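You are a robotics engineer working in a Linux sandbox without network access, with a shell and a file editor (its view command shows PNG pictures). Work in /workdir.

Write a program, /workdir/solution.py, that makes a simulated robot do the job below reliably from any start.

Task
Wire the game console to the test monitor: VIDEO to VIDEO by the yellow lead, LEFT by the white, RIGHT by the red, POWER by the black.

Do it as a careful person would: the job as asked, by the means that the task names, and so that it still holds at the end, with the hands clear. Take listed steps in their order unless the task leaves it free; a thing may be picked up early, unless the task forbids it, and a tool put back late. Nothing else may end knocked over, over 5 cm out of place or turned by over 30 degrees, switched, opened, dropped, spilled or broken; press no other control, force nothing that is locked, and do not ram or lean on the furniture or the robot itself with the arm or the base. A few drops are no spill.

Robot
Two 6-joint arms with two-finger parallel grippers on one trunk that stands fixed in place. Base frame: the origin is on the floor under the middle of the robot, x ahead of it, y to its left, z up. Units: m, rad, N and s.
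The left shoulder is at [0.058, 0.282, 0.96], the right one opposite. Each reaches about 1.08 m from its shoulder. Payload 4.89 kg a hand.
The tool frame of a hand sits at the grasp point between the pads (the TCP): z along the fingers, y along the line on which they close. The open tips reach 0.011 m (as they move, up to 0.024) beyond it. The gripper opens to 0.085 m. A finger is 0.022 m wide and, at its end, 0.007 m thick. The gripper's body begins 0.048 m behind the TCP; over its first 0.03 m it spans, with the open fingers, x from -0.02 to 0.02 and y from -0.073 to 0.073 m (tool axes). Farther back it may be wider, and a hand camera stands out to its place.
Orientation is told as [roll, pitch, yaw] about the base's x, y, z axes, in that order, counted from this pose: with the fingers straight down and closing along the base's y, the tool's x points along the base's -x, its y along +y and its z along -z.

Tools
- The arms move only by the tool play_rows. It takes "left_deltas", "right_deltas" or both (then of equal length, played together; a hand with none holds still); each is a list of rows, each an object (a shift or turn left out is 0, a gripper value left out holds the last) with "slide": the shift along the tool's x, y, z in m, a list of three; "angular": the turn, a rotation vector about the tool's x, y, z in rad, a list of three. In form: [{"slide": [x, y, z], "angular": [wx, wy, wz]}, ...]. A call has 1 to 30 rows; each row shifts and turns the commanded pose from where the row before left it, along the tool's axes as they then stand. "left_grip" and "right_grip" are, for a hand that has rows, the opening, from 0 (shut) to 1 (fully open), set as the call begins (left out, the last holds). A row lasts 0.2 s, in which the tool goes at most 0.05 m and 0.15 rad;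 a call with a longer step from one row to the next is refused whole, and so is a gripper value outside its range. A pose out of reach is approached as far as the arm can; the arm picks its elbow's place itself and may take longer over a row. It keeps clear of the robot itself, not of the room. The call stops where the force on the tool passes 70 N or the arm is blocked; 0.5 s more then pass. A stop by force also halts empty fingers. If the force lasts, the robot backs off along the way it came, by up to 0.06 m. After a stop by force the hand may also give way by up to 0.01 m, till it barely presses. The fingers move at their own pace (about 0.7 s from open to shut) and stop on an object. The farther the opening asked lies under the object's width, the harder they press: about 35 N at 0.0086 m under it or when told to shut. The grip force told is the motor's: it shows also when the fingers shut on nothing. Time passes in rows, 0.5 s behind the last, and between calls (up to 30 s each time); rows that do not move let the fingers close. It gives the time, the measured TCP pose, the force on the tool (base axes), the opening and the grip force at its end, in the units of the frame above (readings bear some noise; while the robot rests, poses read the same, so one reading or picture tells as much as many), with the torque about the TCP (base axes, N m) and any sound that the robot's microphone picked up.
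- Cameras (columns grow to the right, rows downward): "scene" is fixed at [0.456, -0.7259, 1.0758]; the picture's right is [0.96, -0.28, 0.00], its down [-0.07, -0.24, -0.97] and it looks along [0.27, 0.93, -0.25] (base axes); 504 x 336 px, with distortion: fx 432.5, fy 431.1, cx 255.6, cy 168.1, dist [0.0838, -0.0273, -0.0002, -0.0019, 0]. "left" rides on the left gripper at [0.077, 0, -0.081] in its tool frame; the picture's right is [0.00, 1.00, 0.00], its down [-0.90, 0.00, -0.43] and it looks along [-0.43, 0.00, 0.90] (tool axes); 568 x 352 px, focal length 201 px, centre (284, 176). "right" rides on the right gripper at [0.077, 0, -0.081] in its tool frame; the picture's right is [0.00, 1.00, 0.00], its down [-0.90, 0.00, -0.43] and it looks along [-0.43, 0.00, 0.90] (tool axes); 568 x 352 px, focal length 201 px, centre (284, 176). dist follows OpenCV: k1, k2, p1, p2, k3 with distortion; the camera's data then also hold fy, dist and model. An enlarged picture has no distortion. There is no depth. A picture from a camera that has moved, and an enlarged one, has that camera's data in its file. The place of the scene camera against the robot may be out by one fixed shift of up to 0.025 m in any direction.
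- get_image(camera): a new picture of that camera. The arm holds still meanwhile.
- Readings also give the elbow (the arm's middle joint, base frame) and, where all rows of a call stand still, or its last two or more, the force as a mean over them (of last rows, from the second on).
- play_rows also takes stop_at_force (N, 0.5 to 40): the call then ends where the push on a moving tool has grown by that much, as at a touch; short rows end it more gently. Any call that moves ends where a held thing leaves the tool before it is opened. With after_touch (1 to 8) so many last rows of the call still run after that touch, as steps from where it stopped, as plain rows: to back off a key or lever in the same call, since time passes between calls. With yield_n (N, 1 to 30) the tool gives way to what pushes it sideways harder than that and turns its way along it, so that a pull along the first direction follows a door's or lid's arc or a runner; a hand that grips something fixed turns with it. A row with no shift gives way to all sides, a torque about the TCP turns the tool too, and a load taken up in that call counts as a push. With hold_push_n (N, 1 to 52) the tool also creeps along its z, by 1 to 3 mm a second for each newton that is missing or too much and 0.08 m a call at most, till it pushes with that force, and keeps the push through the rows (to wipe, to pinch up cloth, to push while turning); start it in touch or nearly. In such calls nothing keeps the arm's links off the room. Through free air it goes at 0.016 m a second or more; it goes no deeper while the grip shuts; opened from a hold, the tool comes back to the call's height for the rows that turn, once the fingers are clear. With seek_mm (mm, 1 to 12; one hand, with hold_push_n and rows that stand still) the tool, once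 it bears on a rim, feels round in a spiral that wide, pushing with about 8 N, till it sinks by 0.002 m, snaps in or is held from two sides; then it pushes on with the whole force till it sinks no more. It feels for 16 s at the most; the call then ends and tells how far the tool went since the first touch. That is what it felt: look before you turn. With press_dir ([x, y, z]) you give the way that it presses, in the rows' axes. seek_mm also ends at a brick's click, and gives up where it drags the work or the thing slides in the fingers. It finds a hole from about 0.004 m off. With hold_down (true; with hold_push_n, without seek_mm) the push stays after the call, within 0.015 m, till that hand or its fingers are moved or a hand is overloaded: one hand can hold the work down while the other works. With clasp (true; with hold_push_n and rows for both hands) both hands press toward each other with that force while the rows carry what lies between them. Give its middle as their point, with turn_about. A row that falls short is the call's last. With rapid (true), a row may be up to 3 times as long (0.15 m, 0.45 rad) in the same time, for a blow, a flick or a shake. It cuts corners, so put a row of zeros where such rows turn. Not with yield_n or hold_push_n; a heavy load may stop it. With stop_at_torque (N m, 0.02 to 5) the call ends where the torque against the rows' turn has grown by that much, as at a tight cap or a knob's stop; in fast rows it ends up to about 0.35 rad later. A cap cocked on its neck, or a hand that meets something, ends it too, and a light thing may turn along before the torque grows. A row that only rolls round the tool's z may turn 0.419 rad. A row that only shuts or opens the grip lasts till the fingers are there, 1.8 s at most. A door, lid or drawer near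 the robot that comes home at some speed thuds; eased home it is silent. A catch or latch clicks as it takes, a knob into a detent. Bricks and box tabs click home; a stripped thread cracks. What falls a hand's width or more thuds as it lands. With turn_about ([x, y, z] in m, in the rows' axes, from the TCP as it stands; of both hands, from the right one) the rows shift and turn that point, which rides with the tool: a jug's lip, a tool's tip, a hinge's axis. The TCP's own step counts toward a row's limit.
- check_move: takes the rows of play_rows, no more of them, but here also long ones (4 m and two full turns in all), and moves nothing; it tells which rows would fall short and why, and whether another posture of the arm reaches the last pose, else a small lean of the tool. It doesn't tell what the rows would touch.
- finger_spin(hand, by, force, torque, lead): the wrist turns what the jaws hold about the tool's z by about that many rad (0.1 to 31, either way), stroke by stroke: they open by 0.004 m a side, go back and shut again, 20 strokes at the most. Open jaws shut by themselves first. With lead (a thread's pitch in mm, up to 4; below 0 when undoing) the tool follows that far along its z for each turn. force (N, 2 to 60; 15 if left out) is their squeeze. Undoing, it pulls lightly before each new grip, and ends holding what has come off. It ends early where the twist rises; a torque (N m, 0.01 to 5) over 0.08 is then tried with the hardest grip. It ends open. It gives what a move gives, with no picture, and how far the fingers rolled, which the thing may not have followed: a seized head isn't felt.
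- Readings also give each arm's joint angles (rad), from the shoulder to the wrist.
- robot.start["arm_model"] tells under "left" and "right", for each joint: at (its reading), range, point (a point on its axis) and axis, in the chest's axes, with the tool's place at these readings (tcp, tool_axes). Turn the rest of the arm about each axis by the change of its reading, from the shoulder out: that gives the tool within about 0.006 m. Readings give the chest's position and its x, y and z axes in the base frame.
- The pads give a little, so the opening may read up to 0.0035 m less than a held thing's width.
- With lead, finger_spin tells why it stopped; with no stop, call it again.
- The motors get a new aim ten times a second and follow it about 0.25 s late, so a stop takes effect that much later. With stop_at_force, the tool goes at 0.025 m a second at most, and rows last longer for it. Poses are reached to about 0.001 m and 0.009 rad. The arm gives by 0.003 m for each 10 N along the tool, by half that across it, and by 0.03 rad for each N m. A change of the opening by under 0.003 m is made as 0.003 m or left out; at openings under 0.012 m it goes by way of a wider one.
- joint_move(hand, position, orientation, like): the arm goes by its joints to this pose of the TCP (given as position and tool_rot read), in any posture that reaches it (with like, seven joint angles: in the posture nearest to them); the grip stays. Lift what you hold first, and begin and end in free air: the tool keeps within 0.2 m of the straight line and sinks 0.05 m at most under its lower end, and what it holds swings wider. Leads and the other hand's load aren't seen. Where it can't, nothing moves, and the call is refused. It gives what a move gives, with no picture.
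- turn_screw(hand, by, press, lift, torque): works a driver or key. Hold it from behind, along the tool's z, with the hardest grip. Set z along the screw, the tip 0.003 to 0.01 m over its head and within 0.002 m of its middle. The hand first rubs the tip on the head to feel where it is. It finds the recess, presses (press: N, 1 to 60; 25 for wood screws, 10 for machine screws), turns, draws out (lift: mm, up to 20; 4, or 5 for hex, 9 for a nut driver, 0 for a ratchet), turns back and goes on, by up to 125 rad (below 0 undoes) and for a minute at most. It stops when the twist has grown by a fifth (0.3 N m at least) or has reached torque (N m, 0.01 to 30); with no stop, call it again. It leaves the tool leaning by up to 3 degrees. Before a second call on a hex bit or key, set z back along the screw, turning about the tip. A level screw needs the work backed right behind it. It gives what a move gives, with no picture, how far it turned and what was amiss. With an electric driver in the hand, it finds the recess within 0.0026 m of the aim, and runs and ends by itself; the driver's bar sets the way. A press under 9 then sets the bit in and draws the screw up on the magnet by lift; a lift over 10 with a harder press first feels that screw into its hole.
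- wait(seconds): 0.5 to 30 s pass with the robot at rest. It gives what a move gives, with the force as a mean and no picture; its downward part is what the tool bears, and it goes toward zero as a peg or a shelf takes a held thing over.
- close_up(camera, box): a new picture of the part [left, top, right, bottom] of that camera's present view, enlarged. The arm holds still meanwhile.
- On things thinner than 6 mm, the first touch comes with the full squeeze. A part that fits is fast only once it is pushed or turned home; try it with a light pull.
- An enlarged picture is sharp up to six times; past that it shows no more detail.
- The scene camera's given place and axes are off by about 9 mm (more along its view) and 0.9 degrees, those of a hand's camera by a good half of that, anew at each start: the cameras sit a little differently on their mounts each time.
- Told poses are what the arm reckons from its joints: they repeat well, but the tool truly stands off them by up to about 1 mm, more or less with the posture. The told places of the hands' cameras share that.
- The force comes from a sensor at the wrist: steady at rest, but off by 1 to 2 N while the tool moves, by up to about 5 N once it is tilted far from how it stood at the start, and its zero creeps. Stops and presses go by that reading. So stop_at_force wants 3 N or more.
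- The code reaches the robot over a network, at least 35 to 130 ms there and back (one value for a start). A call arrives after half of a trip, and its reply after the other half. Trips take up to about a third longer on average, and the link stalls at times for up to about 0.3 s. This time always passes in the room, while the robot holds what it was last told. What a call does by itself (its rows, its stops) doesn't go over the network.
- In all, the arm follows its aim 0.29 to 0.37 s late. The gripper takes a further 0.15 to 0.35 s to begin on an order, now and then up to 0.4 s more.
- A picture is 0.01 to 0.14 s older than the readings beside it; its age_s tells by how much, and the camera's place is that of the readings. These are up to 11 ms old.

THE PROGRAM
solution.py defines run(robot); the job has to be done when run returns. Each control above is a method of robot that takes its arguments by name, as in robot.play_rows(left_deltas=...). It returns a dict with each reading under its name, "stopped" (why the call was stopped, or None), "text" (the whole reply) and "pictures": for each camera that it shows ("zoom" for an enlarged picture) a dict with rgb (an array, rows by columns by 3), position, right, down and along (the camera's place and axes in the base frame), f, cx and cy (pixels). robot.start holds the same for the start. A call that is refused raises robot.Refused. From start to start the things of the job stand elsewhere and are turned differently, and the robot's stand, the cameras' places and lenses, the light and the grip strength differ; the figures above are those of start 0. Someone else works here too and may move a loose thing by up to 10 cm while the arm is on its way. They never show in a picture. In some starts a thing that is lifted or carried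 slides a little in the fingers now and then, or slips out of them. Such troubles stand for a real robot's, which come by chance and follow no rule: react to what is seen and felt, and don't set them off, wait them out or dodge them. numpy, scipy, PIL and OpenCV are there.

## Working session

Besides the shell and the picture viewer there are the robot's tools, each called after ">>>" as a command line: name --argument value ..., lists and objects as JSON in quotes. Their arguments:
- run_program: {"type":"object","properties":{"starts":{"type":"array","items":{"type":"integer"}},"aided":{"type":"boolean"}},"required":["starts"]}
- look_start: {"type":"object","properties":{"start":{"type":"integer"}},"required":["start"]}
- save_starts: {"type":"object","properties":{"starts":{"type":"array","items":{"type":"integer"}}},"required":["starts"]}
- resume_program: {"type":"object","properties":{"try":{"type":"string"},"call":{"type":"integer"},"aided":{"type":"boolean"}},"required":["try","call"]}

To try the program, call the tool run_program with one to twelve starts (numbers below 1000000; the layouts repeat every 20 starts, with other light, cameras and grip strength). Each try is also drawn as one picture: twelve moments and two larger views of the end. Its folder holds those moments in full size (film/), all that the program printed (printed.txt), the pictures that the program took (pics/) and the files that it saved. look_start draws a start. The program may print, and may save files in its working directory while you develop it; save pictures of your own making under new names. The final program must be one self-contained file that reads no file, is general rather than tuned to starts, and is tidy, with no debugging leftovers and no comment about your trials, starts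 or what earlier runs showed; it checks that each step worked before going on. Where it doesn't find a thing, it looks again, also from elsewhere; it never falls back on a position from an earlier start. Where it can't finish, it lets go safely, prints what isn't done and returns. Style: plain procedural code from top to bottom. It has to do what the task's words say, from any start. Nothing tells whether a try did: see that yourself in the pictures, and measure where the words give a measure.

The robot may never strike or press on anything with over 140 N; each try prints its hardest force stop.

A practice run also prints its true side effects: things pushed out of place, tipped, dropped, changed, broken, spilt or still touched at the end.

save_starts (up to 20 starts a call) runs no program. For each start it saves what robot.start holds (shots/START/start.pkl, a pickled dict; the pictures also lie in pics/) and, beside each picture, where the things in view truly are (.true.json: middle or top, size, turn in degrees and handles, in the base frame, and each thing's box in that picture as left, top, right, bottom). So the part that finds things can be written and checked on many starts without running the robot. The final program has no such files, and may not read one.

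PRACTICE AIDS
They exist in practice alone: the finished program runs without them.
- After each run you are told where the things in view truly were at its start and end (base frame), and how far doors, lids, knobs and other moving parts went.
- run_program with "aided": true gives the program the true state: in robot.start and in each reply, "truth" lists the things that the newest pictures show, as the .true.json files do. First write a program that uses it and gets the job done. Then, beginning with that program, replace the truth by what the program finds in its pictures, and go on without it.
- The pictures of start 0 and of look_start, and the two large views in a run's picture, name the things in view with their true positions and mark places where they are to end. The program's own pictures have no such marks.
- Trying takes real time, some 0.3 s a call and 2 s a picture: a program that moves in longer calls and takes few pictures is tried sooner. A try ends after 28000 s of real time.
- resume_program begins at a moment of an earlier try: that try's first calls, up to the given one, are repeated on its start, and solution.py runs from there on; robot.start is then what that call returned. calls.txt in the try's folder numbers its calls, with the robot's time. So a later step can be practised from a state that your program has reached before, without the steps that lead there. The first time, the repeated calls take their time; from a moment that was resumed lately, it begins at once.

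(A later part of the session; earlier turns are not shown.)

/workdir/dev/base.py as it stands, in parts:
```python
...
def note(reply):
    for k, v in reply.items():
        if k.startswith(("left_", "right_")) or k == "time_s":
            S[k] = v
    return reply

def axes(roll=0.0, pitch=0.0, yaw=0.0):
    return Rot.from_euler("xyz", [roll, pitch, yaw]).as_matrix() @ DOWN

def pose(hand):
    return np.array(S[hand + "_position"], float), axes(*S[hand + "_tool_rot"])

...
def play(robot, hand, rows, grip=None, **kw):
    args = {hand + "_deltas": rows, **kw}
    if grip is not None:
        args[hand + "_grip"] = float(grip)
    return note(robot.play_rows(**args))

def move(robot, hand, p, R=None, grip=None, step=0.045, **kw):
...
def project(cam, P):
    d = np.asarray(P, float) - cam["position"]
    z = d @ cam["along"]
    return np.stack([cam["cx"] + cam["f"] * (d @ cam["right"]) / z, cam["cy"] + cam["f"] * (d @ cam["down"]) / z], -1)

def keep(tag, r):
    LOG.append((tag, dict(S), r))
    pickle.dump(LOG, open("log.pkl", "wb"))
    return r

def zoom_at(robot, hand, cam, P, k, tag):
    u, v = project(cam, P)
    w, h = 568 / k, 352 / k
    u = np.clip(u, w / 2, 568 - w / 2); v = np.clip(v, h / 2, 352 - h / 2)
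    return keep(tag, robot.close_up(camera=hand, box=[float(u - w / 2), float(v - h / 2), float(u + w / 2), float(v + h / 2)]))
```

>>> run_program --starts '[0]' --aided true

```text
start 0: the program ran to its end; ended at 10 s after 15 calls; force stops 0; side effects: none; picture: runs/002_start0/film.png
truly, at the start (base frame, m): white lead middle [0.666, 0.282, 0.743]; white plug middle [0.779, 0.233, 0.746], turned -129.0 degrees; white plug middle [0.733, 0.185, 0.746], turned -129.0 degrees; black lead middle [0.657, 0.134, 0.743]; black plug middle [0.772, 0.098, 0.746], turned -123.0 degrees; black plug middle [0.731, 0.046, 0.746], turned -123.0 degrees; red lead middle [0.646, 0.033, 0.743]; red plug middle [0.758, -0.016, 0.746], turned -129.0 degrees; red plug middle [0.712, -0.064, 0.746], turned -129.0 degrees; yellow lead middle [0.68, -0.232, 0.743]; yellow plug middle [0.795, -0.19, 0.746], turned -85.0 degrees; yellow plug middle [0.794, -0.256, 0.746], turned -85.0 degrees; yellow arcade button middle [0.635, 0.494, 0.755], turned -90.0 degrees; blue arcade button middle [0.697, 0.494, 0.755], turned -90.0 degrees; black arcade button middle [0.76, 0.496, 0.755], turned -90.0 degrees; game console middle [0.903, 0.109, 0.772], turned -91.0 degrees
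truly, at the end (base frame, m): white lead middle [0.666, 0.282, 0.743]; white plug middle [0.779, 0.233, 0.746], turned -129.0 degrees; white plug middle [0.733, 0.185, 0.746], turned -129.0 degrees; black lead middle [0.657, 0.134, 0.743]; black plug middle [0.772, 0.098, 0.746], turned -123.0 degrees; black plug middle [0.731, 0.046, 0.746], turned -123.0 degrees; red lead middle [0.646, 0.033, 0.743]; red plug middle [0.758, -0.016, 0.746], turned -129.0 degrees; red plug middle [0.712, -0.064, 0.746], turned -129.0 degrees; yellow lead middle [0.68, -0.232, 0.743]; yellow plug middle [0.795, -0.19, 0.746], turned -85.0 degrees; yellow plug middle [0.794, -0.256, 0.746], turned -85.0 degrees; test monitor middle [0.904, -0.138, 0.847], turned -90.0 degrees; game console middle [0.903, 0.109, 0.772], turned -91.0 degrees; blue arcade button middle [0.697, 0.494, 0.755], turned -90.0 degrees; yellow arcade button middle [0.635, 0.494, 0.755], turned -90.0 degrees
z': [0.74, 0.752]}, {'name': 'black plug', 'centre': [0.731, 0.046, 0.746], 'size': [0.012, 0.012, 0.046], 'yaw': -123.0, 'tilt': 90, 'foot_top_z': [0.74, 0.752]}, {'name': 'red lead', 'centre': [0.646, 0.033, 0.743], 'corners': [[0.575, 0.053, 0.742], [0.694, -0.049, 0.746], [0.74, -0.002, 0.746], [0.606, 0.094, 0.742]], 'top_z': 0.746}, {'name': 'red plug', 'centre': [0.758, -0.016, 0.746], 'size': [0.012, 0.012, 0.051], 'yaw': -129.0, 'tilt': 90, 'foot_top_z': [0.74, 0.752]}, {'name': 'red plug', 'centre': [0.712, -0.064, 0.746], 'size': [0.012, 0.012, 0.051], 'yaw': -129.0, 'tilt': 90, 'foot_top_z': [0.74, 0.752]}, {'name': 'yellow lead', 'centre': [0.68, -0.232, 0.743], 'corners': [[0.612, -0.212, 0.742], [0.611, -0.263, 0.742], [0.771, -0.258, 0.746], [0.771, -0.192, 0.746]], 'top_z': 0.746}, {'name':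 'yellow plug', 'centre': [0.795, -0.19, 0.746], 'size': [0.012, 0.012, 0.051], 'yaw': -85.0, 'tilt': 90, 'foot_top_z': [0.74, 0.752]}, {'name': 'yellow plug', 'centre': [0.794, -0.256, 0.746], 'size': [0.012, 0.012, 0.051], 'yaw': -85.0, 'tilt': 90, 'foot_top_z': [0.74, 0.752]}, {'name': 'test monitor', 'centre': [0.904, -0.138, 0.847], 'size': [0.23, 0.13, 0.215], 'yaw': -90.0, 'tilt': 0, 'foot_top_z': [0.74, 0.955]}, {'name': 'game console', 'centre': [0.903, 0.109, 0.772], 'size': [0.21, 0.13, 0.064], 'yaw': -91.0, 'tilt': 0, 'foot_top_z': [0.74, 0.804]}, {'name': 'contact rubber', 'centre': [0.789, -0.454, 0.756], 'size': [0.044, 0.044, 0.004], 'yaw': -90.0, 'tilt': 0, 'foot_top_z': [0.754, 0.758]}, {'name': 'ribbed rest', 'centre': [0.82, -0.492, 0.747], 'size': [0.156, 0.124, 0.014], 'yaw': -90.0, 'tilt': 0, 'foot_top_z': [0.74, 0.754]}]
time_s: 9.1
left_position: [0.7001, 0.1997, 0.9]
left_tool_rot: [0.002, -0.901, -1.574]
left_contact_force: [-1.2, 0.1, -2.4]
left_wrist_torque: [-0.24, -0.07, 0.19]
left_opening: 0.0853
left_gripper_force: 0.1
left_joint angles: [-0.162, 0.562, 0.0, 1.698, 2.058, 0.688, -1.831]
left_elbow: [0.2839, 0.45, 1.3201]
right_position: [0.7196, -0.1349, 0.8501]
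right_tool_rot: [-0.003, -0.44, 0.003]
right_contact_force: [0.4, -1.8, 1.3]
right_wrist_torque: [0.23, 0.13, 0.1]
right_opening: 0.0853
right_gripper_force: 0.0
right_joint angles: [0.258, 0.614, 0.0, 1.749, 2.789, 1.681, 0.232]
right_elbow: [0.2953, -0.3509, 1.3068]
left joints allow a turn about the tool's z of: [1.222, -4.887]
chest position: [0.0002, -0.0, 0.9602]
chest axes: [[1.0, 0.0, 0.0001], [0.0, 1.0, 0.0001], [-0.0001, -0.0001, 1.0]]
15.29925799369812
```

```bash
cd /workdir; ls -la runs/002_start0 runs/002_start0/pics; cut -c1-400 runs/002_start0/printed.txt | head -70; cat runs/002_start0/calls.txt | cut -c1-200
```

```text
runs/002_start0:
total 7888
drwxr-xr-x 4 agent agent    4096 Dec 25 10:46 .
drwxr-xr-x 3 agent agent    4096 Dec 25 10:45 ..
-rw-r--r-- 1 agent agent     269 Jan  1  1970 calls.txt
drwxr-xr-x 2 agent agent    4096 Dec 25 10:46 film
-rw-r--r-- 1 agent agent 1081633 Jan  1  1970 film.png
-rw-r--r-- 1 agent agent 6955809 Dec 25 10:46 log.pkl
drwxr-xr-x 2 agent agent    4096 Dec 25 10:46 pics
-rw-r--r-- 1 agent agent    4895 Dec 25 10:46 printed.txt
-rw-r--r-- 1 agent agent    3447 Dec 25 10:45 solution.py

runs/002_start0/pics:
total 3984
drwxr-xr-x 2 agent agent   4096 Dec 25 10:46 .
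drwxr-xr-x 4 agent agent   4096 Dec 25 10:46 ..
-rw-r--r-- 1 agent agent    189 Jan  1  1970 000_left.json
-rw-r--r-- 1 agent agent 287364 Jan  1  1970 000_left.png
-rw-r--r-- 1 agent agent    196 Jan  1  1970 000_right.json
-rw-r--r-- 1 agent agent 281484 Jan  1  1970 000_right.png
-rw-r--r-- 1 agent agent    278 Jan  1  1970 000_scene.json
-rw-r--r-- 1 agent agent 239946 Jan  1  1970 000_scene.png
-rw-r--r-- 1 agent agent    197 Jan  1  1970 002_right.json
-rw-r--r-- 1 agent agent 291489 Jan  1  1970 002_right.png
-rw-r--r-- 1 agent agent    196 Jan  1  1970 003_zoom.json
-rw-r--r-- 1 agent agent 269743 Jan  1  1970 003_zoom.png
-rw-r--r-- 1 agent agent    196 Jan  1  1970 004_zoom.json
-rw-r--r-- 1 agent agent 267230 Jan  1  1970 004_zoom.png
-rw-r--r-- 1 agent agent    198 Jan  1  1970 005_zoom.json
-rw-r--r-- 1 agent agent 260236 Jan  1  1970 005_zoom.png
-rw-r--r-- 1 agent agent    278 Jan  1  1970 006_scene.json
-rw-r--r-- 1 agent agent 235659 Jan  1  1970 006_scene.png
-rw-r--r-- 1 agent agent    198 Jan  1  1970 007_zoom.json
-rw-r--r-- 1 agent agent 247917 Jan  1  1970 007_zoom.png
-rw-r--r-- 1 agent agent    195 Jan  1  1970 009_left.json
-rw-r--r-- 1 agent agent 285658 Jan  1  1970 009_left.png
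-rw-r--r-- 1 agent agent    192 Jan  1  1970 010_zoom.json
-rw-r--r-- 1 agent agent 269898 Jan  1  1970 010_zoom.png
-rw-r--r-- 1 agent agent    197 Jan  1  1970 011_zoom.json
-rw-r--r-- 1 agent agent 263829 Jan  1  1970 011_zoom.png
-rw-r--r-- 1 agent agent    198 Jan  1  1970 012_zoom.json
-rw-r--r-- 1 agent agent 254941 Jan  1  1970 012_zoom.png
-rw-r--r-- 1 agent agent    199 Jan  1  1970 015_left.json
-rw-r--r-- 1 agent agent 288087 Jan  1  1970 015_left.png
-rw-r--r-- 1 agent agent    278 Jan  1  1970 016_scene.json
-rw-r--r-- 1 agent agent 235725 Jan  1  1970 016_scene.png
time_s: 2.3
left_position: [0.666, 0.2785, 1.051]
left_tool_rot: [0.0, -0.002, 0.0]
left_contact_force: [0.2, 0.2, -0.1]
left_wrist_torque: [-0.03, 0.01, -0.01]
left_opening: 0.0853
left_gripper_force: 0.0
left_joint angles: [0.012, 0.293, 0.0, 1.468, 1.761, 1.571, 0.012]
left_elbow: [0.1829, 0.412, 1.367]
right_position: [0.7201, -0.1353, 0.8504]
right_tool_rot: [-0.003, -0.435, 0.005]
right_contact_force: [0.3, -1.8, 1.9]
right_wrist_torque: [0.22, 0.13, 0.1]
right_opening: 0.0853
right_gripper_force: 0.0
right_joint angles: [0.257, 0.614, 0.0, 1.745, 2.782, 1.681, 0.23]
right_elbow: [0.2953, -0.3509, 1.3068]
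right joints allow a turn about the tool's z of: [2.793, -3.142]
chest position: [0.0002, 0.0001, 0.9602]
chest axes: [[1.0, 0.0001, 0.0001], [-0.0001, 1.0, 0.0], [-0.0001, 0.0, 1.0]] dict_keys(['stopped', 'text', 'time_s', 'left_position', 'left_tool_rot', 'left_contact_force', 'left_wrist_torque', 'left_opening', 'left_gripper_force', 'left_joint angles', 'left_elbow', 'right_position', 'right_tool_rot', 'right_contact_force', 'right_wrist_torque', 'right_opening', 'right_gripper_force', 'right_join
taken 2.8831934928894043
3.00 times; it has an f, cx and cy of its own {'position': array([ 0.6152, -0.1349,  0.8915]), 'right': array([-0.0032,  1.    , -0.0028]), 'down': array([0.6353, 0.0043, 0.7722]), 'along': array([ 7.722e-01,  7.000e-04, -6.353e-01]), 'f': 602.0, 'cx': 284.6, 'cy': 57.7, 'age_s': 0.028, 'rgb': (352, 568, 3)} 3.48750638961792
[{'name': 'white lead', 'centre': [0.666, 0.282, 0.743], 'corners': [[0.596, 0.307, 0.742], [0.715, 0.2, 0.746], [0.761, 0.248, 0.746], [0.636, 0.341, 0.742]], 'top_z': 0.746}, {'name': 'white plug', 'centre': [0.779, 0.233, 0.746], 'size': [0.012, 0.012, 0.051], 'yaw': -129.0, 'tilt': 90, 'foot_top_z': [0.74, 0.752]}, {'name': 'white plug', 'centre': [0.733, 0.185, 0.746], 'size': [0.012, 0.012, 
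time_s: 9.1
left_position: [0.7001, 0.1997, 0.9]
left_tool_rot: [0.002, -0.901, -1.574]
left_contact_force: [-1.2, 0.1, -2.4]
left_wrist_torque: [-0.24, -0.07, 0.19]
left_opening: 0.0853
left_gripper_force: 0.1
left_joint angles: [-0.162, 0.562, 0.0, 1.698, 2.058, 0.688, -1.831]
left_elbow: [0.2839, 0.45, 1.3201]
right_position: [0.7196, -0.1349, 0.8501]
right_tool_rot: [-0.003, -0.44, 0.003]
right_contact_force: [0.4, -1.8, 1.3]
right_wrist_torque: [0.23, 0.13, 0.1]
right_opening: 0.0853
right_gripper_force: 0.0
right_joint angles: [0.258, 0.614, 0.0, 1.749, 2.789, 1.681, 0.232]
right_elbow: [0.2953, -0.3509, 1.3068]
left joints allow a turn about the tool's z of: [1.222, -4.887]
chest position: [0.0002, -0.0, 0.9602]
chest axes: [[1.0, 0.0, 0.0001], [0.0, 1.0, 0.0001], [-0.0001, -0.0001, 1.0]]
15.29925799369812
1 2.3 s play_rows
2 2.4 s get_image
3 2.6 s close_up
4 2.7 s close_up
5 2.9 s close_up
6 3.0 s get_image
7 3.2 s close_up
8 5.2 s play_rows
9 5.3 s get_image
10 5.5 s close_up
11 5.6 s close_up
12 5.8 s close_up
13 9.1 s play_rows
14 9.4 s get_image
15 9.5 s get_image
```

```bash
cd /workdir; cat > tmp/mont.py <<'E'
import sys, cv2, numpy as np
# usage: mont.py out cols scale files...
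out, cols, sc = sys.argv[1], int(sys.argv[2]), float(sys.argv[3])
ims=[]
for f in sys.argv[4:]:
    im=cv2.imread(f)
    c=np.zeros((352,568,3),np.uint8)
    s=min(568/im.shape[1],352/im.shape[0])
    im=cv2.resize(im,None,fx=s,fy=s,interpolation=cv2.INTER_AREA) if abs(s-1)>1e-3 else im
    c[:im.shape[0],:im.shape[1]]=im[:352,:568]
    c=cv2.resize(c,None,fx=sc,fy=sc,interpolation=cv2.INTER_AREA if sc<1 else cv2.INTER_CUBIC)
    cv2.putText(c,f.split('/')[-1][:-4],(3,14),0,0.45,(0,255,255),1)
    ims.append(c)
while len(ims)%cols: ims.append(np.zeros_like(ims[0]))
cv2.imwrite(out,np.vstack([np.hstack(ims[i:i+cols]) for i in range(0,len(ims),cols)]))
E
P=runs/002_start0/pics; python3 tmp/mont.py tmp/m.png 3 1 $P/002_right.png $P/003_zoom.png $P/004_zoom.png $P/005_zoom.png $P/007_zoom.png $P/009_left.png $P/010_zoom.png $P/011_zoom.png $P/012_zoom.png $P/015_left.png $P/016_scene.png
```

```text
(no output)
```

View /workdir/tmp/m.png

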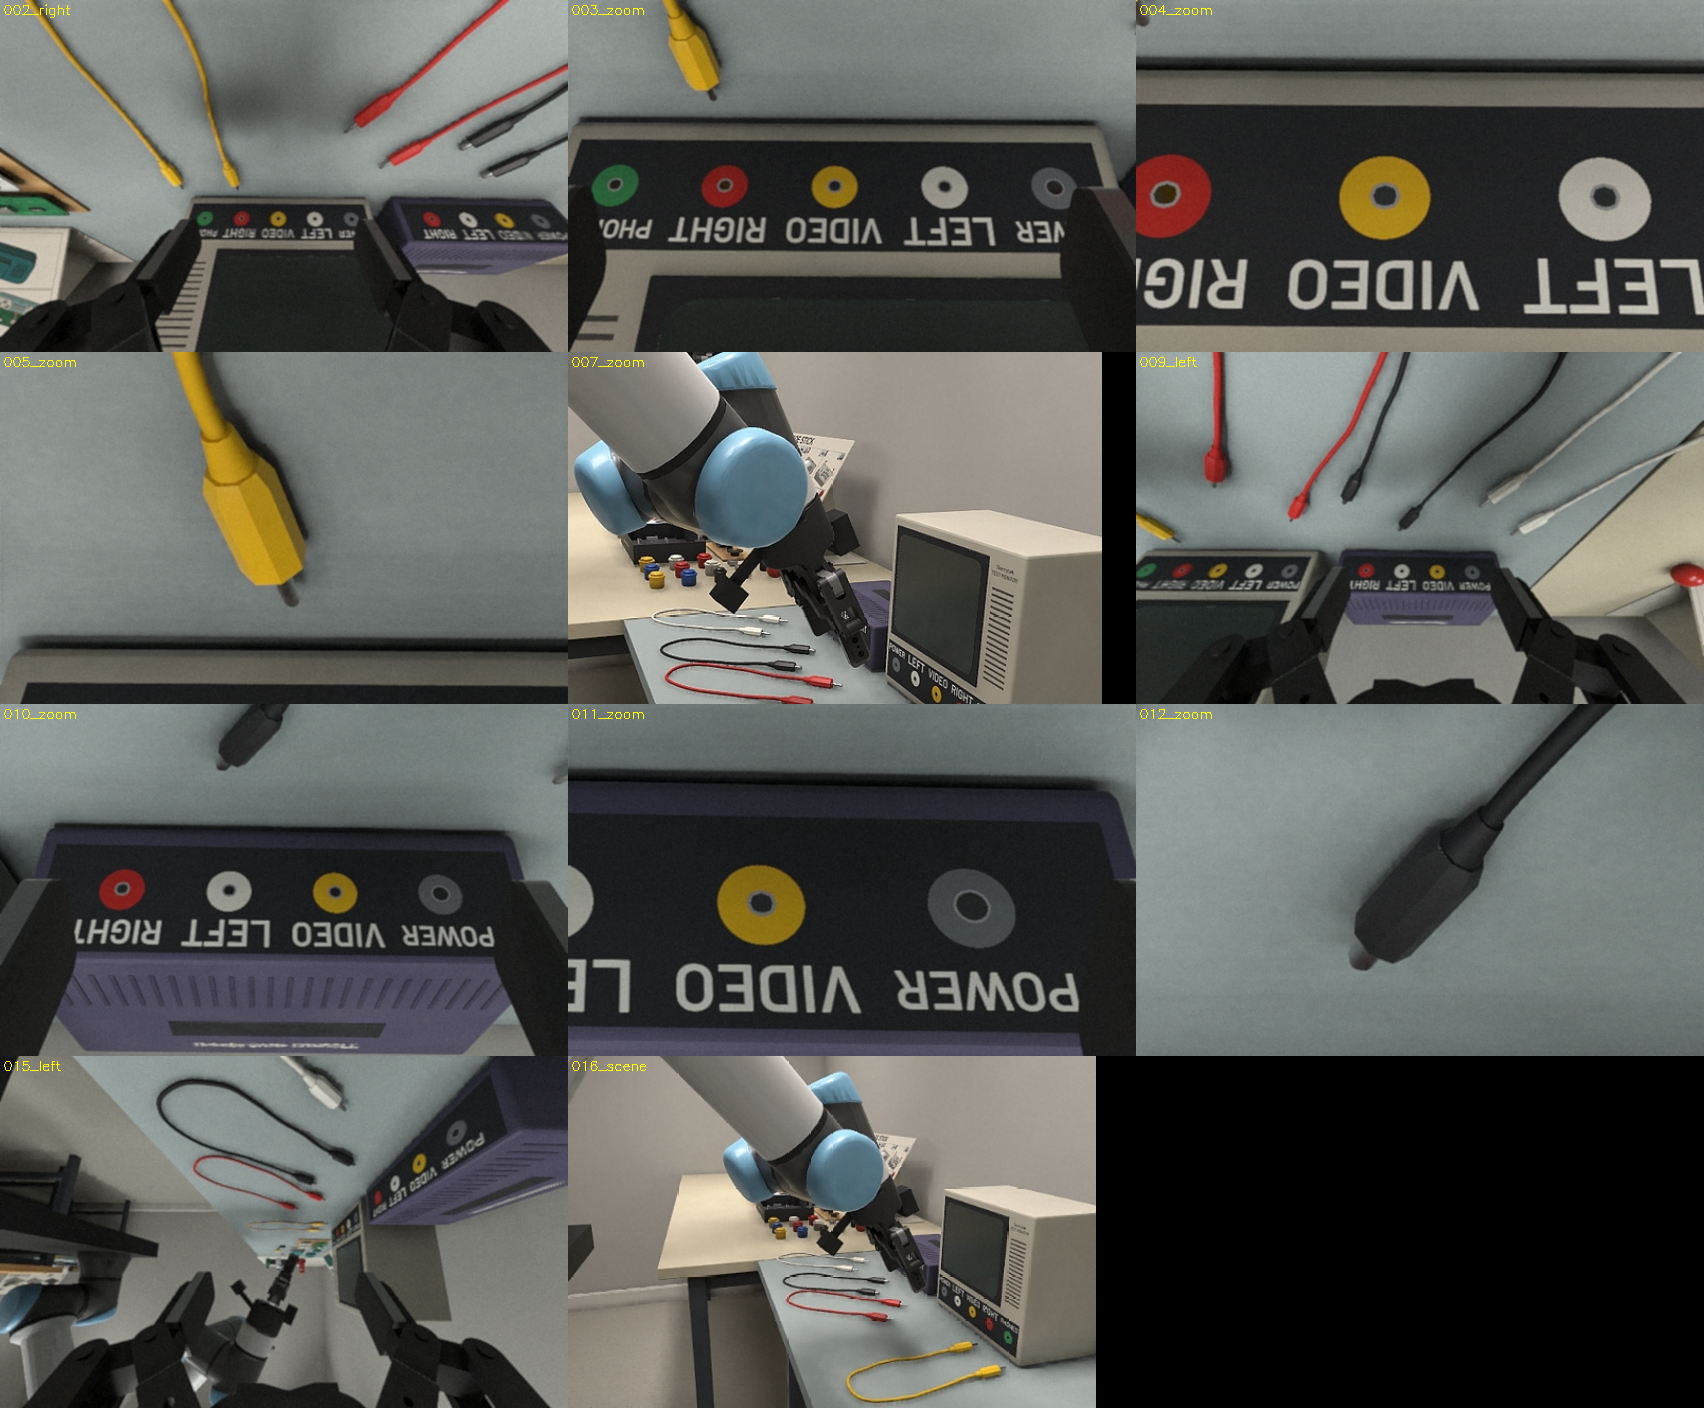

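```bash
cd /workdir; cat > dev/e2.py <<'E'
def run(robot):
    note(robot.start)
    move(robot, "left", [0.55, 0.45, 1.05])
    move(robot, "right", [0.62, -0.05, 0.95], axes(0, -0.5, 0))
    for i,(p, o) in enumerate([([0.62, -0.02, 0.88], (0, -0.52, 0)), ([0.72, -0.02, 0.82], (0, -0.52, 0)), ([0.70, -0.15, 0.84], (0, -0.52, 0.6)), ([0.70, 0.08, 0.84], (0, -0.52, -0.6)),
                 ([0.70, -0.02, 0.86], (0, 0, 0)), ([0.70, -0.02, 0.86], (0, -0.8, 0)), ([0.70, -0.02, 0.86], (0.45, -0.4, 0)), ([0.70, -0.02, 0.86], (-0.45, -0.4, 0)),
                 ([0.70, 0.11, 0.82], (0, -0.52, 0)), ([0.70, -0.14, 0.82], (0, -0.52, 0))]):
        move(robot, "right", p, axes(*o))
        play(robot, "right", [{}])
        keep("cal%d" % i, robot.get_image(camera="right"))
    # plugs from straight above
    move(robot, "right", [0.70, -0.19, 0.90], axes(0, 0, 0))
    for P, tag in (([0.795, -0.19, 0.746], "y"), ([0.731, 0.046, 0.746], "k")):
        move(robot, "right", [0.72, P[1], 0.80], axes(0, 0.0, 0))
        cam = keep("top" + tag, robot.get_image(camera="right"))["pictures"]["right"]
        zoom_at(robot, "right", cam, P, 4, "topz" + tag)
    # gripper from the side
    move(robot, "right", [0.65, -0.05, 0.88], axes(0, 0, 0))
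    move(robot, "left", [0.65, 0.3, 1.0], axes(0, -0.6, -1.5708))
    move(robot, "left", [0.65, 0.15, 1.0], axes(0, -1.12, -1.5708))
    cam = keep("side", robot.get_image(camera="left"))["pictures"]["left"]
    zoom_at(robot, "left", cam, [0.65, -0.05, 0.96], 1.8, "sidez")
    play(robot, "right", [{}] * 4, grip=0.14)
    zoom_at(robot, "left", cam, [0.65, -0.05, 0.96], 1.8, "sidez2")
    zoom_at(robot, "left", cam, [0.65, -0.05, 0.89], 6, "sidez3")
    keep("own", robot.get_image(camera="right"))
    move(robot, "right", [0.65, -0.05, 0.88], axes(0, 0, -1.5708))
    zoom_at(robot, "left", cam, [0.65, -0.05, 0.96], 1.8, "front")
    zoom_at(robot, "left", cam, [0.65, -0.05, 0.89], 5, "frontz")
    play(robot, "right", [{}] * 4, grip=0.3)
    zoom_at(robot, "left", cam, [0.65, -0.05, 0.89], 5, "frontz2")
E
cat dev/base.py dev/e2.py > solution.py
python3 - <<'E'
import pickle, numpy as np
for s in range(0,20,3):
    st=pickle.load(open(f'/workdir/shots/{s}/start.pkl','rb'))
    for h in ('left','right'):
        c=st['pictures'][h]; m=st['arm_model'][h]
        R=np.array(m['tool_axes']).T; p=np.array(m['tcp'])+[0,0,0.96]
        print(s,h,np.round(R.T@(c['position']-p),4),np.round(R.T@c['along'],4),np.round(R.T@c['right'],4), np.round(R.T@(c['position']-st[h+'_position']),4))
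E
```

```text
0 left [ 0.0764 -0.0002 -0.0819] [-4.301e-01  5.000e-04  9.029e-01] [ 9.e-04  1.e+00 -1.e-04] [ 0.0763 -0.0002 -0.0818]
0 right [ 0.0771 -0.0002 -0.0818] [-4.300e-01  5.000e-04  9.028e-01] [ 1.e-03  1.e+00 -2.e-04] [ 0.0771 -0.0001 -0.0819]
3 left [ 0.0764  0.0002 -0.082 ] [-4.290e-01  4.000e-04  9.033e-01] [ 0.001  1.    -0.   ] [ 0.0763  0.0001 -0.082 ]
3 right [ 0.077  -0.0005 -0.0818] [-4.291e-01  9.000e-04  9.032e-01] [ 8.e-04  1.e+00 -6.e-04] [ 0.077  -0.0004 -0.0818]
6 left [ 0.0765  0.0006 -0.082 ] [-4.302e-01 -9.000e-04  9.028e-01] [-5.e-04  1.e+00  7.e-04] [ 0.0764  0.0002 -0.0821]
6 right [ 0.077  -0.0003 -0.0818] [-0.4299 -0.0011  0.9029] [-7.e-04  1.e+00  1.e-03] [ 0.077  -0.0003 -0.0817]
9 left [ 0.0764 -0.     -0.0821] [-4.308e-01  8.000e-04  9.024e-01] [-2.e-04  1.e+00 -1.e-03] [ 0.0765 -0.0001 -0.0822]
9 right [ 0.0771 -0.0001 -0.082 ] [-0.431   0.0012  0.9023] [-1.0e-04  1.0e+00 -1.4e-03] [ 0.0772 -0.     -0.0819]
12 left [ 0.076   0.0001 -0.082 ] [-0.4301  0.001   0.9028] [ 5.e-04  1.e+00 -9.e-04] [ 0.076   0.0002 -0.082 ]
12 right [ 0.0772 -0.0006 -0.0819] [-0.4303  0.0012  0.9027] [ 7.e-04  1.e+00 -1.e-03] [ 0.077  -0.0006 -0.0818]
15 left [ 0.077   0.0005 -0.0818] [-4.303e-01  1.000e-04  9.027e-01] [1.3e-03 1.0e+00 4.0e-04] [ 0.0769  0.0004 -0.0817]
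15 right [ 0.0767 -0.0001 -0.0817] [-4.302e-01  3.000e-04  9.028e-01] [1.5e-03 1.0e+00 4.0e-04] [ 0.0768 -0.0001 -0.0816]
18 left [ 0.077  -0.0005 -0.082 ] [-4.294e-01 -7.000e-04  9.031e-01] [-2.e-04  1.e+00  7.e-04] [ 0.0769 -0.0007 -0.0819]
18 right [ 0.0774  0.0004 -0.0817] [-4.293e-01 -3.000e-04  9.032e-01] [2.e-04 1.e+00 3.e-04] [ 0.0775  0.0003 -0.0817]
```

>>> run_program --starts '[0]'

```text
start 0: the program ran to its end; ended at 54 s after 53 calls; force stops 0; side effects: none; picture: runs/003_start0/film.png
truly, at the start (base frame, m): white lead middle [0.666, 0.282, 0.743]; white plug middle [0.779, 0.233, 0.746], turned -129.0 degrees; white plug middle [0.733, 0.185, 0.746], turned -129.0 degrees; black lead middle [0.657, 0.134, 0.743]; black plug middle [0.772, 0.098, 0.746], turned -123.0 degrees; black plug middle [0.731, 0.046, 0.746], turned -123.0 degrees; red lead middle [0.646, 0.033, 0.743]; red plug middle [0.758, -0.016, 0.746], turned -129.0 degrees; red plug middle [0.712, -0.064, 0.746], turned -129.0 degrees; yellow lead middle [0.68, -0.232, 0.743]; yellow plug middle [0.795, -0.19, 0.746], turned -85.0 degrees; yellow plug middle [0.794, -0.256, 0.746], turned -85.0 degrees; yellow arcade button middle [0.635, 0.494, 0.755], turned -90.0 degrees; blue arcade button middle [0.697, 0.494, 0.755], turned -90.0 degrees; black arcade button middle [0.76, 0.496, 0.755], turned -90.0 degrees; game console middle [0.903, 0.109, 0.772], turned -91.0 degrees
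truly, at the end (base frame, m): white lead middle [0.666, 0.282, 0.743]; white plug middle [0.779, 0.233, 0.746], turned -129.0 degrees; white plug middle [0.733, 0.185, 0.746], turned -129.0 degrees; black lead middle [0.657, 0.134, 0.743]; black plug middle [0.772, 0.098, 0.746], turned -123.0 degrees; black plug middle [0.731, 0.046, 0.746], turned -123.0 degrees; red lead middle [0.646, 0.033, 0.743]; red plug middle [0.758, -0.016, 0.746], turned -129.0 degrees; red plug middle [0.712, -0.064, 0.746], turned -129.0 degrees; yellow lead middle [0.68, -0.232, 0.743]; yellow plug middle [0.795, -0.19, 0.746], turned -85.0 degrees; yellow plug middle [0.794, -0.256, 0.746], turned -85.0 degrees; test monitor middle [0.904, -0.138, 0.847], turned -90.0 degrees; game console middle [0.903, 0.109, 0.772], turned -91.0 degrees; yellow arcade button middle [0.635, 0.494, 0.755], turned -90.0 degrees; blue arcade button middle [0.697, 0.494, 0.755], turned -90.0 degrees
```

```bash
cd /workdir; cat > tmp/logm.py <<'E'
import sys, cv2, numpy as np, pickle
# usage: logm.py run cols scale tags...
L=pickle.load(open(sys.argv[1]+'/log.pkl','rb')); cols=int(sys.argv[2]); sc=float(sys.argv[3]); tags=sys.argv[4:]
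ims=[]
for tag,S,r in L:
    if tags and not any(tag==t or (t.endswith('*') and tag.startswith(t[:-1])) for t in tags): continue
    for c,p in r['pictures'].items():
        im=p['rgb'][...,::-1]
        cv=np.zeros((352,568,3),np.uint8); s=min(568/im.shape[1],352/im.shape[0])
        if abs(s-1)>1e-3: im=cv2.resize(im,None,fx=s,fy=s,interpolation=cv2.INTER_AREA)
        cv[:im.shape[0],:im.shape[1]]=im[:352,:568]
        cv=cv2.resize(cv,None,fx=sc,fy=sc,interpolation=cv2.INTER_AREA if sc<1 else cv2.INTER_CUBIC)
        cv2.putText(cv,tag,(3,14),0,0.45,(0,255,255),1); ims.append(cv)
while len(ims)%cols: ims.append(np.zeros_like(ims[0]))
cv2.imwrite('tmp/m.png',np.vstack([np.hstack(ims[i:i+cols]) for i in range(0,len(ims),cols)]))
E
python3 tmp/logm.py runs/003_start0 3 1 'topz*' 'sidez*' own 'front*'
```

```text
(no output)
```

View /workdir/tmp/m.png

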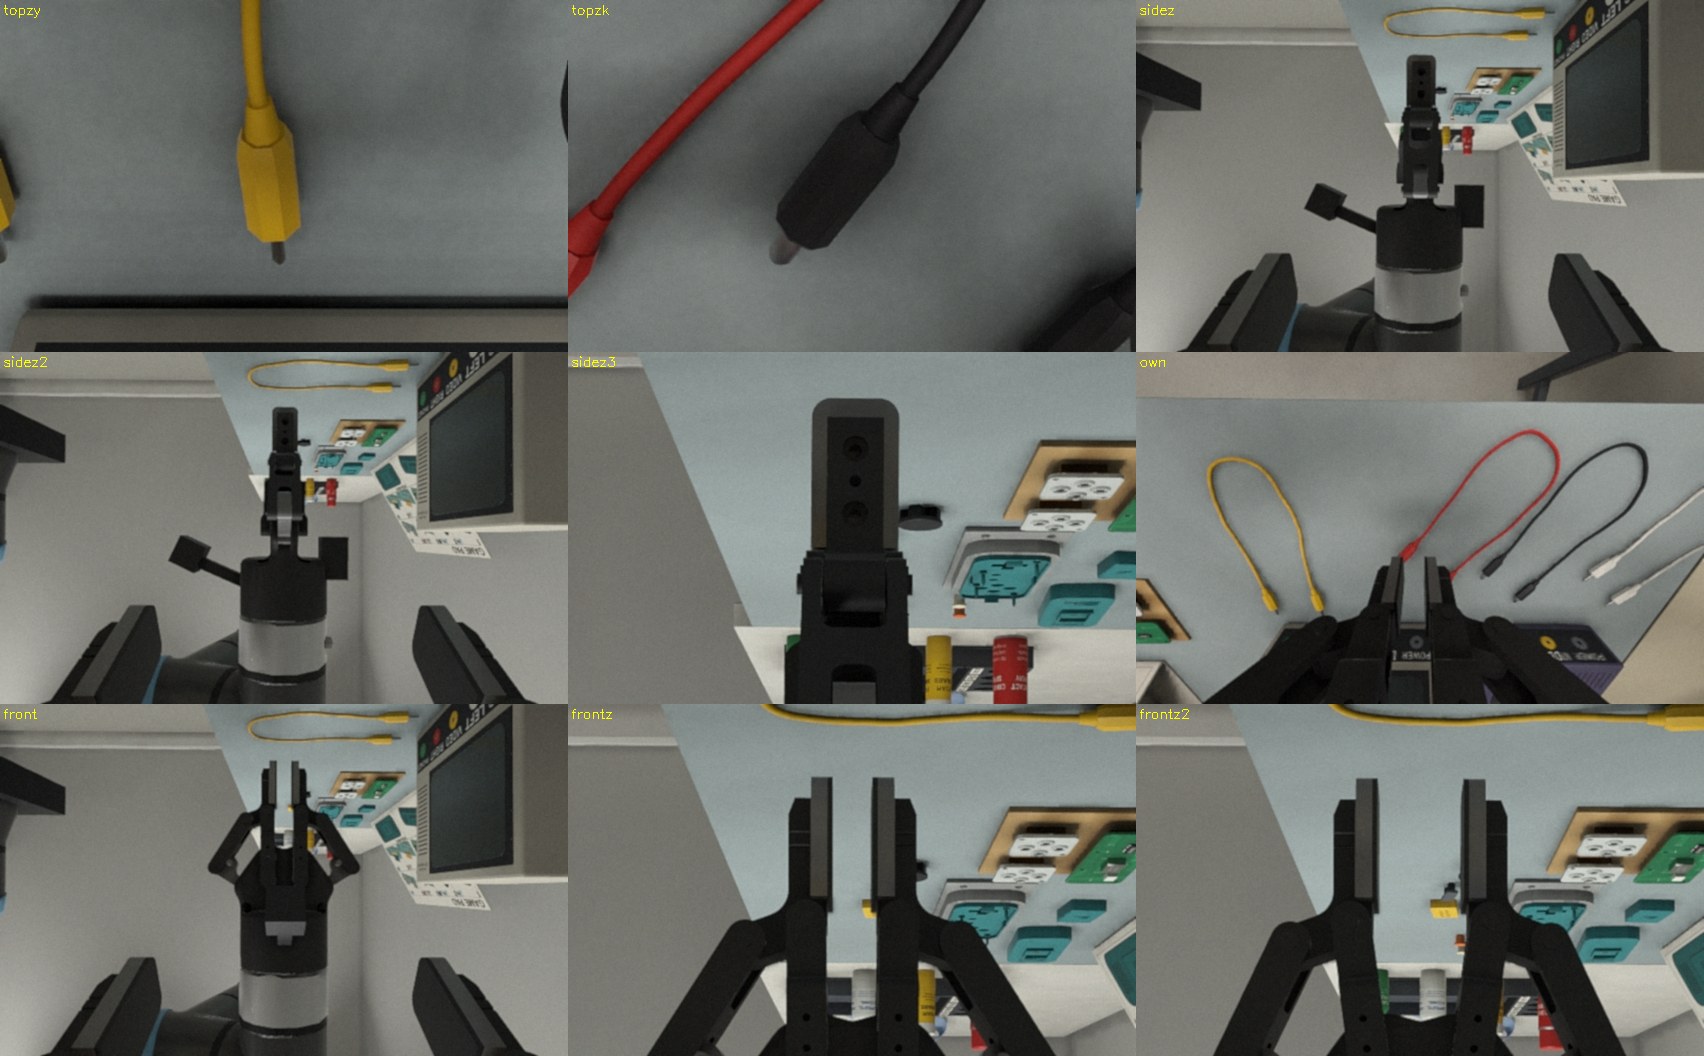

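```bash
cd /workdir; cat > tmp/cal1.py <<'E'
import sys; sys.path.insert(0,'dev')
from base import *
from scipy.optimize import least_squares
L=pickle.load(open('runs/003_start0/log.pkl','rb'))
cams=[r['pictures']['right'] for t,s,r in L if t.startswith('cal')]
P=np.array([[0.839,-0.138+0.042*k,0.767] for k in (-2,-1,0,1,2)]+[[0.838,0.109+0.038*k,0.766] for k in (-1.5,-.5,.5,1.5)])
def fix(cam,x):
    C=np.stack([cam['right'],cam['down'],cam['along']],1)
    C2=C@Rot.from_rotvec(x[3:6]).as_matrix()
    return dict(cam,position=cam['position']+C@x[:3],right=C2[:,0],down=C2[:,1],along=C2[:,2])
def meas(cam,p,rad=0.0105):
    g=np.arange(-60,61)*0.00025
    Y,Z=np.meshgrid(g,g)
    for it in range(4):
        Q=np.stack([0*Y+p[0],p[1]+Y,p[2]+Z],-1)
        uv=project(cam,Q).astype(np.float32)
        if uv.min()<0 or uv[...,0].max()>567 or uv[...,1].max()>351: return None
        im=cv2.remap(cam['rgb'],uv[...,0]-.5,uv[...,1]-.5,cv2.INTER_CUBIC).astype(float).max(2)
        rr=np.hypot(Y,Z)
        hi=np.percentile(im[(rr<0.007)&(rr>0.004)],70); lo=np.percentile(im,15)
        if hi-lo<20: return None
        m=(im>(hi+lo)/2).astype(np.uint8)
        cs,_=cv2.findContours(m,cv2.RETR_EXTERNAL,cv2.CHAIN_APPROX_NONE)
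        c=max(cs,key=cv2.contourArea)
        if len(c)<6: return None
        (x,y),(a,b),_=cv2.fitEllipse(c)
        p=p+[0,(x-60)*0.00025,(y-60)*0.00025]
    if min(a,b)/max(a,b)<0.85 or not 0.013<a*0.00025<0.022: return None
    return project(cam,p),(a+b)/2*0.00025
x=np.zeros(6)
for it in range(3):
    obs=[]
    for i,c in enumerate(cams):
        for j,p in enumerate(P):
            m=meas(fix(c,x),p)
            if m is not None: obs.append((i,j,m[0],m[1]))
    def res(v):
        cc=[fix(c,v[:6]) for c in cams]; Q=v[6:].reshape(-1,3)
        return np.concatenate([project(cc[i],Q[j])-uv for i,j,uv,_ in obs])
    s=least_squares(res,np.r_[x,P.ravel()],loss='soft_l1',f_scale=0.5,x_scale='jac')
    x=s.x[:6];P=s.x[6:].reshape(-1,3)
    print(len(obs),np.round(x,4),np.sqrt(np.mean(s.fun**2)))
print(np.round(P,4)); print(np.round(np.linalg.norm(np.diff(P,axis=0),axis=1),4))
for j in range(9): print(j,np.round([o[3] for o in obs if o[1]==j],4))
r=s.fun.reshape(-1,2)
for i in range(10): print(i,np.round(np.mean([r[k] for k,o in enumerate(obs) if o[0]==i],0),2),np.round(np.std([r[k] for k,o in enumerate(obs) if o[0]==i],0),2))
# tool -> told camera
for t,s,r in L:
    if t.startswith('cal'):
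        c=r['pictures']['right']; R=axes(*s['right_tool_rot']); print(np.round(R.T@(c['position']-s['right_position']),4),np.round(R.T@c['along'],4), r['right_position'] if 'right_position' in r else None)
# plug dims
for t,s,r in L:
    if t.startswith('topz'):
        c=fix(r['pictures']['zoom'],x)
        P0,yaw={'topzy':([0.795,-0.19,0.746],5),'topzk':([0.731,0.046,0.746],-33)}[t]
        a=np.array([np.cos(np.radians(yaw)),np.sin(np.radians(yaw)),0]);b=np.array([-a[1],a[0],0])
        U,V=np.meshgrid(np.arange(-400,400)*1e-4,np.arange(-150,150)*1e-4)
        uv=project(c,P0+U[...,None]*a+V[...,None]*b).astype(np.float32)
        im=cv2.remap(c['rgb'],uv[...,0]-.5,uv[...,1]-.5,cv2.INTER_CUBIC)[...,::-1].copy()
        im=np.clip(im*1.6,0,255).astype(np.uint8)
        for k in range(0,800,50): cv2.line(im,(k,0),(k,20),(0,0,255),1); cv2.putText(im,str((k-400)//10),(k,32),0,0.4,(0,0,255),1)
        for k in range(0,300,50): cv2.line(im,(0,k),(20,k),(0,0,255),1)
        cv2.imwrite(f'tmp/{t}.png',im); print(c['position'])
cv2.imwrite('tmp/m.png',np.vstack([cv2.imread('tmp/topzy.png'),cv2.imread('tmp/topzk.png')]))
E
python3 tmp/cal1.py
```

```text
54 [ 0.0029 -0.0019  0.0066 -0.006   0.0004 -0.0062] 0.23630069940007836
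58 [ 0.0028 -0.0018  0.0066 -0.0058  0.0007 -0.0063] 0.24530736843879475
58 [ 0.0028 -0.0018  0.0066 -0.0058  0.0007 -0.0063] 0.24502256212776327
[[ 9.15537360e+03  2.93406298e+04  2.11623193e+04]
 [ 8.39400000e-01 -1.82600000e-01  7.73700000e-01]
 [ 8.39100000e-01 -1.38500000e-01  7.73700000e-01]
 [ 8.38700000e-01 -9.44000000e-02  7.73500000e-01]
 [ 8.38300000e-01 -5.03000000e-02  7.73700000e-01]
 [ 8.36300000e-01  4.46000000e-02  7.73500000e-01]
 [ 8.36800000e-01  8.85000000e-02  7.73400000e-01]
 [ 8.37300000e-01  1.32400000e-01  7.73300000e-01]
 [ 2.64341566e+04  2.67980576e+05  1.12140814e+04]]
[3.73162133e+04 4.41000000e-02 4.41000000e-02 4.41000000e-02
 9.50000000e-02 4.39000000e-02 4.39000000e-02 2.69514335e+05]
0 []
1 [0.0183 0.0182 0.0187 0.0185 0.0181 0.0191 0.0182 0.0185]
2 [0.0192 0.0186 0.0192 0.0187 0.0183 0.019  0.0185 0.0186]
3 [0.0192 0.0185 0.0188 0.0194 0.0187 0.0187 0.0188 0.0186 0.0186]
4 [0.0183 0.0181 0.0184 0.0185 0.0182 0.0181 0.0178 0.0182 0.0183]
5 [0.0189 0.0184 0.0188 0.0187 0.0184 0.0186 0.0187 0.0185 0.0184]
6 [0.0192 0.0186 0.0186 0.0186 0.0189 0.0183 0.0186 0.0185]
7 [0.0184 0.0184 0.0186 0.019  0.0182 0.0186 0.0183]
8 []
0 [-0.1  -0.01] [0.04 0.07]
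1 [-0.02  0.15] [0.07 0.07]
2 [ 0.1 -0.7] [0.09 0.03]
3 [0.09 0.43] [0.08 0.08]
4 [-0.18 -0.1 ] [0.06 0.05]
5 [ 0.05 -0.01] [0.02 0.07]
6 [-0.08 -0.33] [0.06 0.06]
7 [-0.06  0.4 ] [0.03 0.04]
8 [0.02 0.06] [0.05 0.07]
9 [ 0.05 -0.14] [0.07 0.09]
[ 0.0771  0.0001 -0.0817] [-4.294e-01 -4.000e-04  9.031e-01] None
[ 0.0772 -0.0004 -0.0816] [-0.4296  0.0025  0.9031] None
[ 0.0773  0.0003 -0.0817] [-4.305e-01  8.000e-04  9.026e-01] None
[ 0.0769 -0.0003 -0.0814] [-4.309e-01  9.000e-04  9.024e-01] None
[ 0.0772 -0.0001 -0.0817] [-4.292e-01  4.000e-04  9.032e-01] None
[ 0.0772 -0.     -0.082 ] [-4.299e-01  1.000e-04  9.029e-01] None
[ 0.0772 -0.0001 -0.0817] [-4.308e-01  4.000e-04  9.025e-01] None
[ 0.0775 -0.0002 -0.0818] [-4.303e-01  7.000e-04  9.027e-01] None
[ 0.077  -0.0005 -0.0818] [-0.43    0.0026  0.9028] None
[ 0.0774 -0.0001 -0.082 ] [-4.302e-01 -8.000e-04  9.027e-01] None
[ 0.64413834 -0.18682994  0.87424999]
[0.64306287 0.04799648 0.87496581]
```

View /workdir/tmp/m.png

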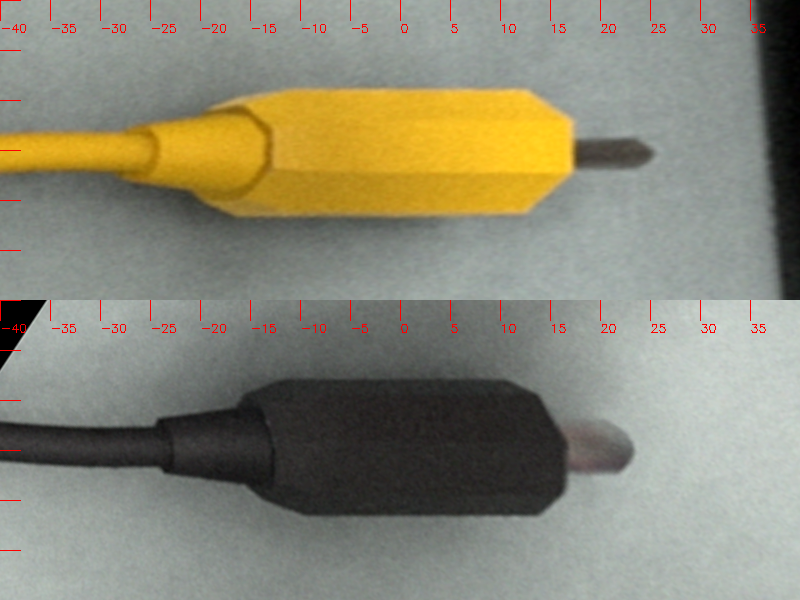

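```bash
cd /workdir; cat > dev/e3.py <<'E'
TILT = 0.45
def st(robot, hand, tag, r=None):
    p, R = pose(hand)
    print(tag, "t", S["time_s"], "tip", np.round(p + 0.0235 * R[:, 2], 4), "rot", S[hand + "_tool_rot"], "F", S[hand + "_contact_force"], "T", S[hand+"_wrist_torque"], "open", S[hand + "_opening"], S[hand + "_gripper_force"], r and r["stopped"])
    if r:
        extra = [l for l in r["text"].split("\n") if not l.startswith(("left", "right", "time_s", "chest"))]
        if extra: print("     ", extra)
def tipmove(robot, hand, tip, yaw, **kw):
    R = axes(0, -TILT, yaw)
    return move(robot, hand, np.array(tip) - 0.0235 * R[:, 2], R, **kw)
def plugs(robot, name, tag):
    r = keep(tag, robot.get_image(camera="left"))
    print("   ", [(t["centre"], t["yaw"], t["tilt"]) for t in r["truth"] if t["name"] == name + " plug"])
    return r
def run(robot):
    note(robot.start)
    h = "right"
    move(robot, "left", [0.74, 0.16, 0.86], axes(0, -0.7, -1.5708))
    tipmove(robot, h, [0.72, -0.13, 0.78], 0, grip=0.3)
    r = tipmove(robot, h, [0.72, -0.13, 0.735], 0, stop_at_force=4, step=0.002); st(robot, h, "touch", r)
    r = play(robot, h, [{}] * 3); st(robot, h, "rest", r)
    for k in range(4):
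        p, R = pose(h)
        r = play(robot, h, [{"slide": (R.T @ [0, 0, 0.0005]).tolist()}, {}, {}, {}]); st(robot, h, "up", r)
    yaw = np.radians(5); a = np.array([np.cos(yaw), np.sin(yaw), 0])
    g = np.array([0.795, -0.19, 0.7455]) - 0.0035 * a
    tipmove(robot, h, [0.72, -0.13, 0.79], 0)
    tipmove(robot, h, g + [0, 0, 0.03], yaw)
    r = tipmove(robot, h, g + [0, 0, 0.001], yaw, step=0.01); st(robot, h, "down", r)
    keep("pre", robot.close_up(camera=h, box=[213, 170, 355, 258]))
    r = play(robot, h, [{}] * 4, grip=0); st(robot, h, "shut", r)
    cam = plugs(robot, "yellow", "l1")["pictures"]["left"]
    zoom_at(robot, "left", cam, g, 6, "s1")
    keep("held", robot.close_up(camera=h, box=[213, 170, 355, 258]))
    p0, R0 = pose(h); dz = p0[2] + 0.0235 * R0[2, 2] - 0.746
    sock = np.array([0.8391, -0.1385, 0.7737 + dz])
    tipmove(robot, h, g + [0, 0, 0.03], yaw)
    r = tipmove(robot, h, sock - [0.035, 0, 0], 0); st(robot, h, "front", r)
    r = tipmove(robot, h, sock - [0.035, 0, 0], 0); st(robot, h, "front", r)
    plugs(robot, "yellow", "l2")
    zoom_at(robot, "left", cam, sock - [0.02, 0, 0], 6, "s2")
    keep("held2", robot.close_up(camera=h, box=[213, 170, 355, 258]))
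    for k in range(26):
        p, R = pose(h)
        r = play(robot, h, [{"slide": (R.T @ [0.0015, 0, 0]).tolist()}, {}, {}]); st(robot, h, "in", r)
        if S[h + "_contact_force"][0] < -32: break
    plugs(robot, "yellow", "l3")
    zoom_at(robot, "left", cam, sock - [0.02, 0, 0], 6, "s3")
    keep("held3", robot.close_up(camera=h, box=[213, 170, 355, 258]))
    for k in range(10):
        p, R = pose(h)
        r = play(robot, h, [{"slide": (R.T @ [-0.0015, 0, 0]).tolist()}, {}, {}]); st(robot, h, "out", r)
        if S[h + "_contact_force"][0] > 5: break
    r = play(robot, h, [{}] * 4, grip=0.3); st(robot, h, "open", r)
    p, R = pose(h)
    move(robot, h, p + [-0.01, 0, 0.06])
    plugs(robot, "yellow", "l4")
    zoom_at(robot, "left", cam, sock - [0.02, 0, 0], 6, "s4")
    keep("after", robot.get_image(camera=h))
    keep("scene", robot.get_image(camera="scene"))
E
cat dev/base.py dev/e3.py > solution.py
```

```text
(no output)
```

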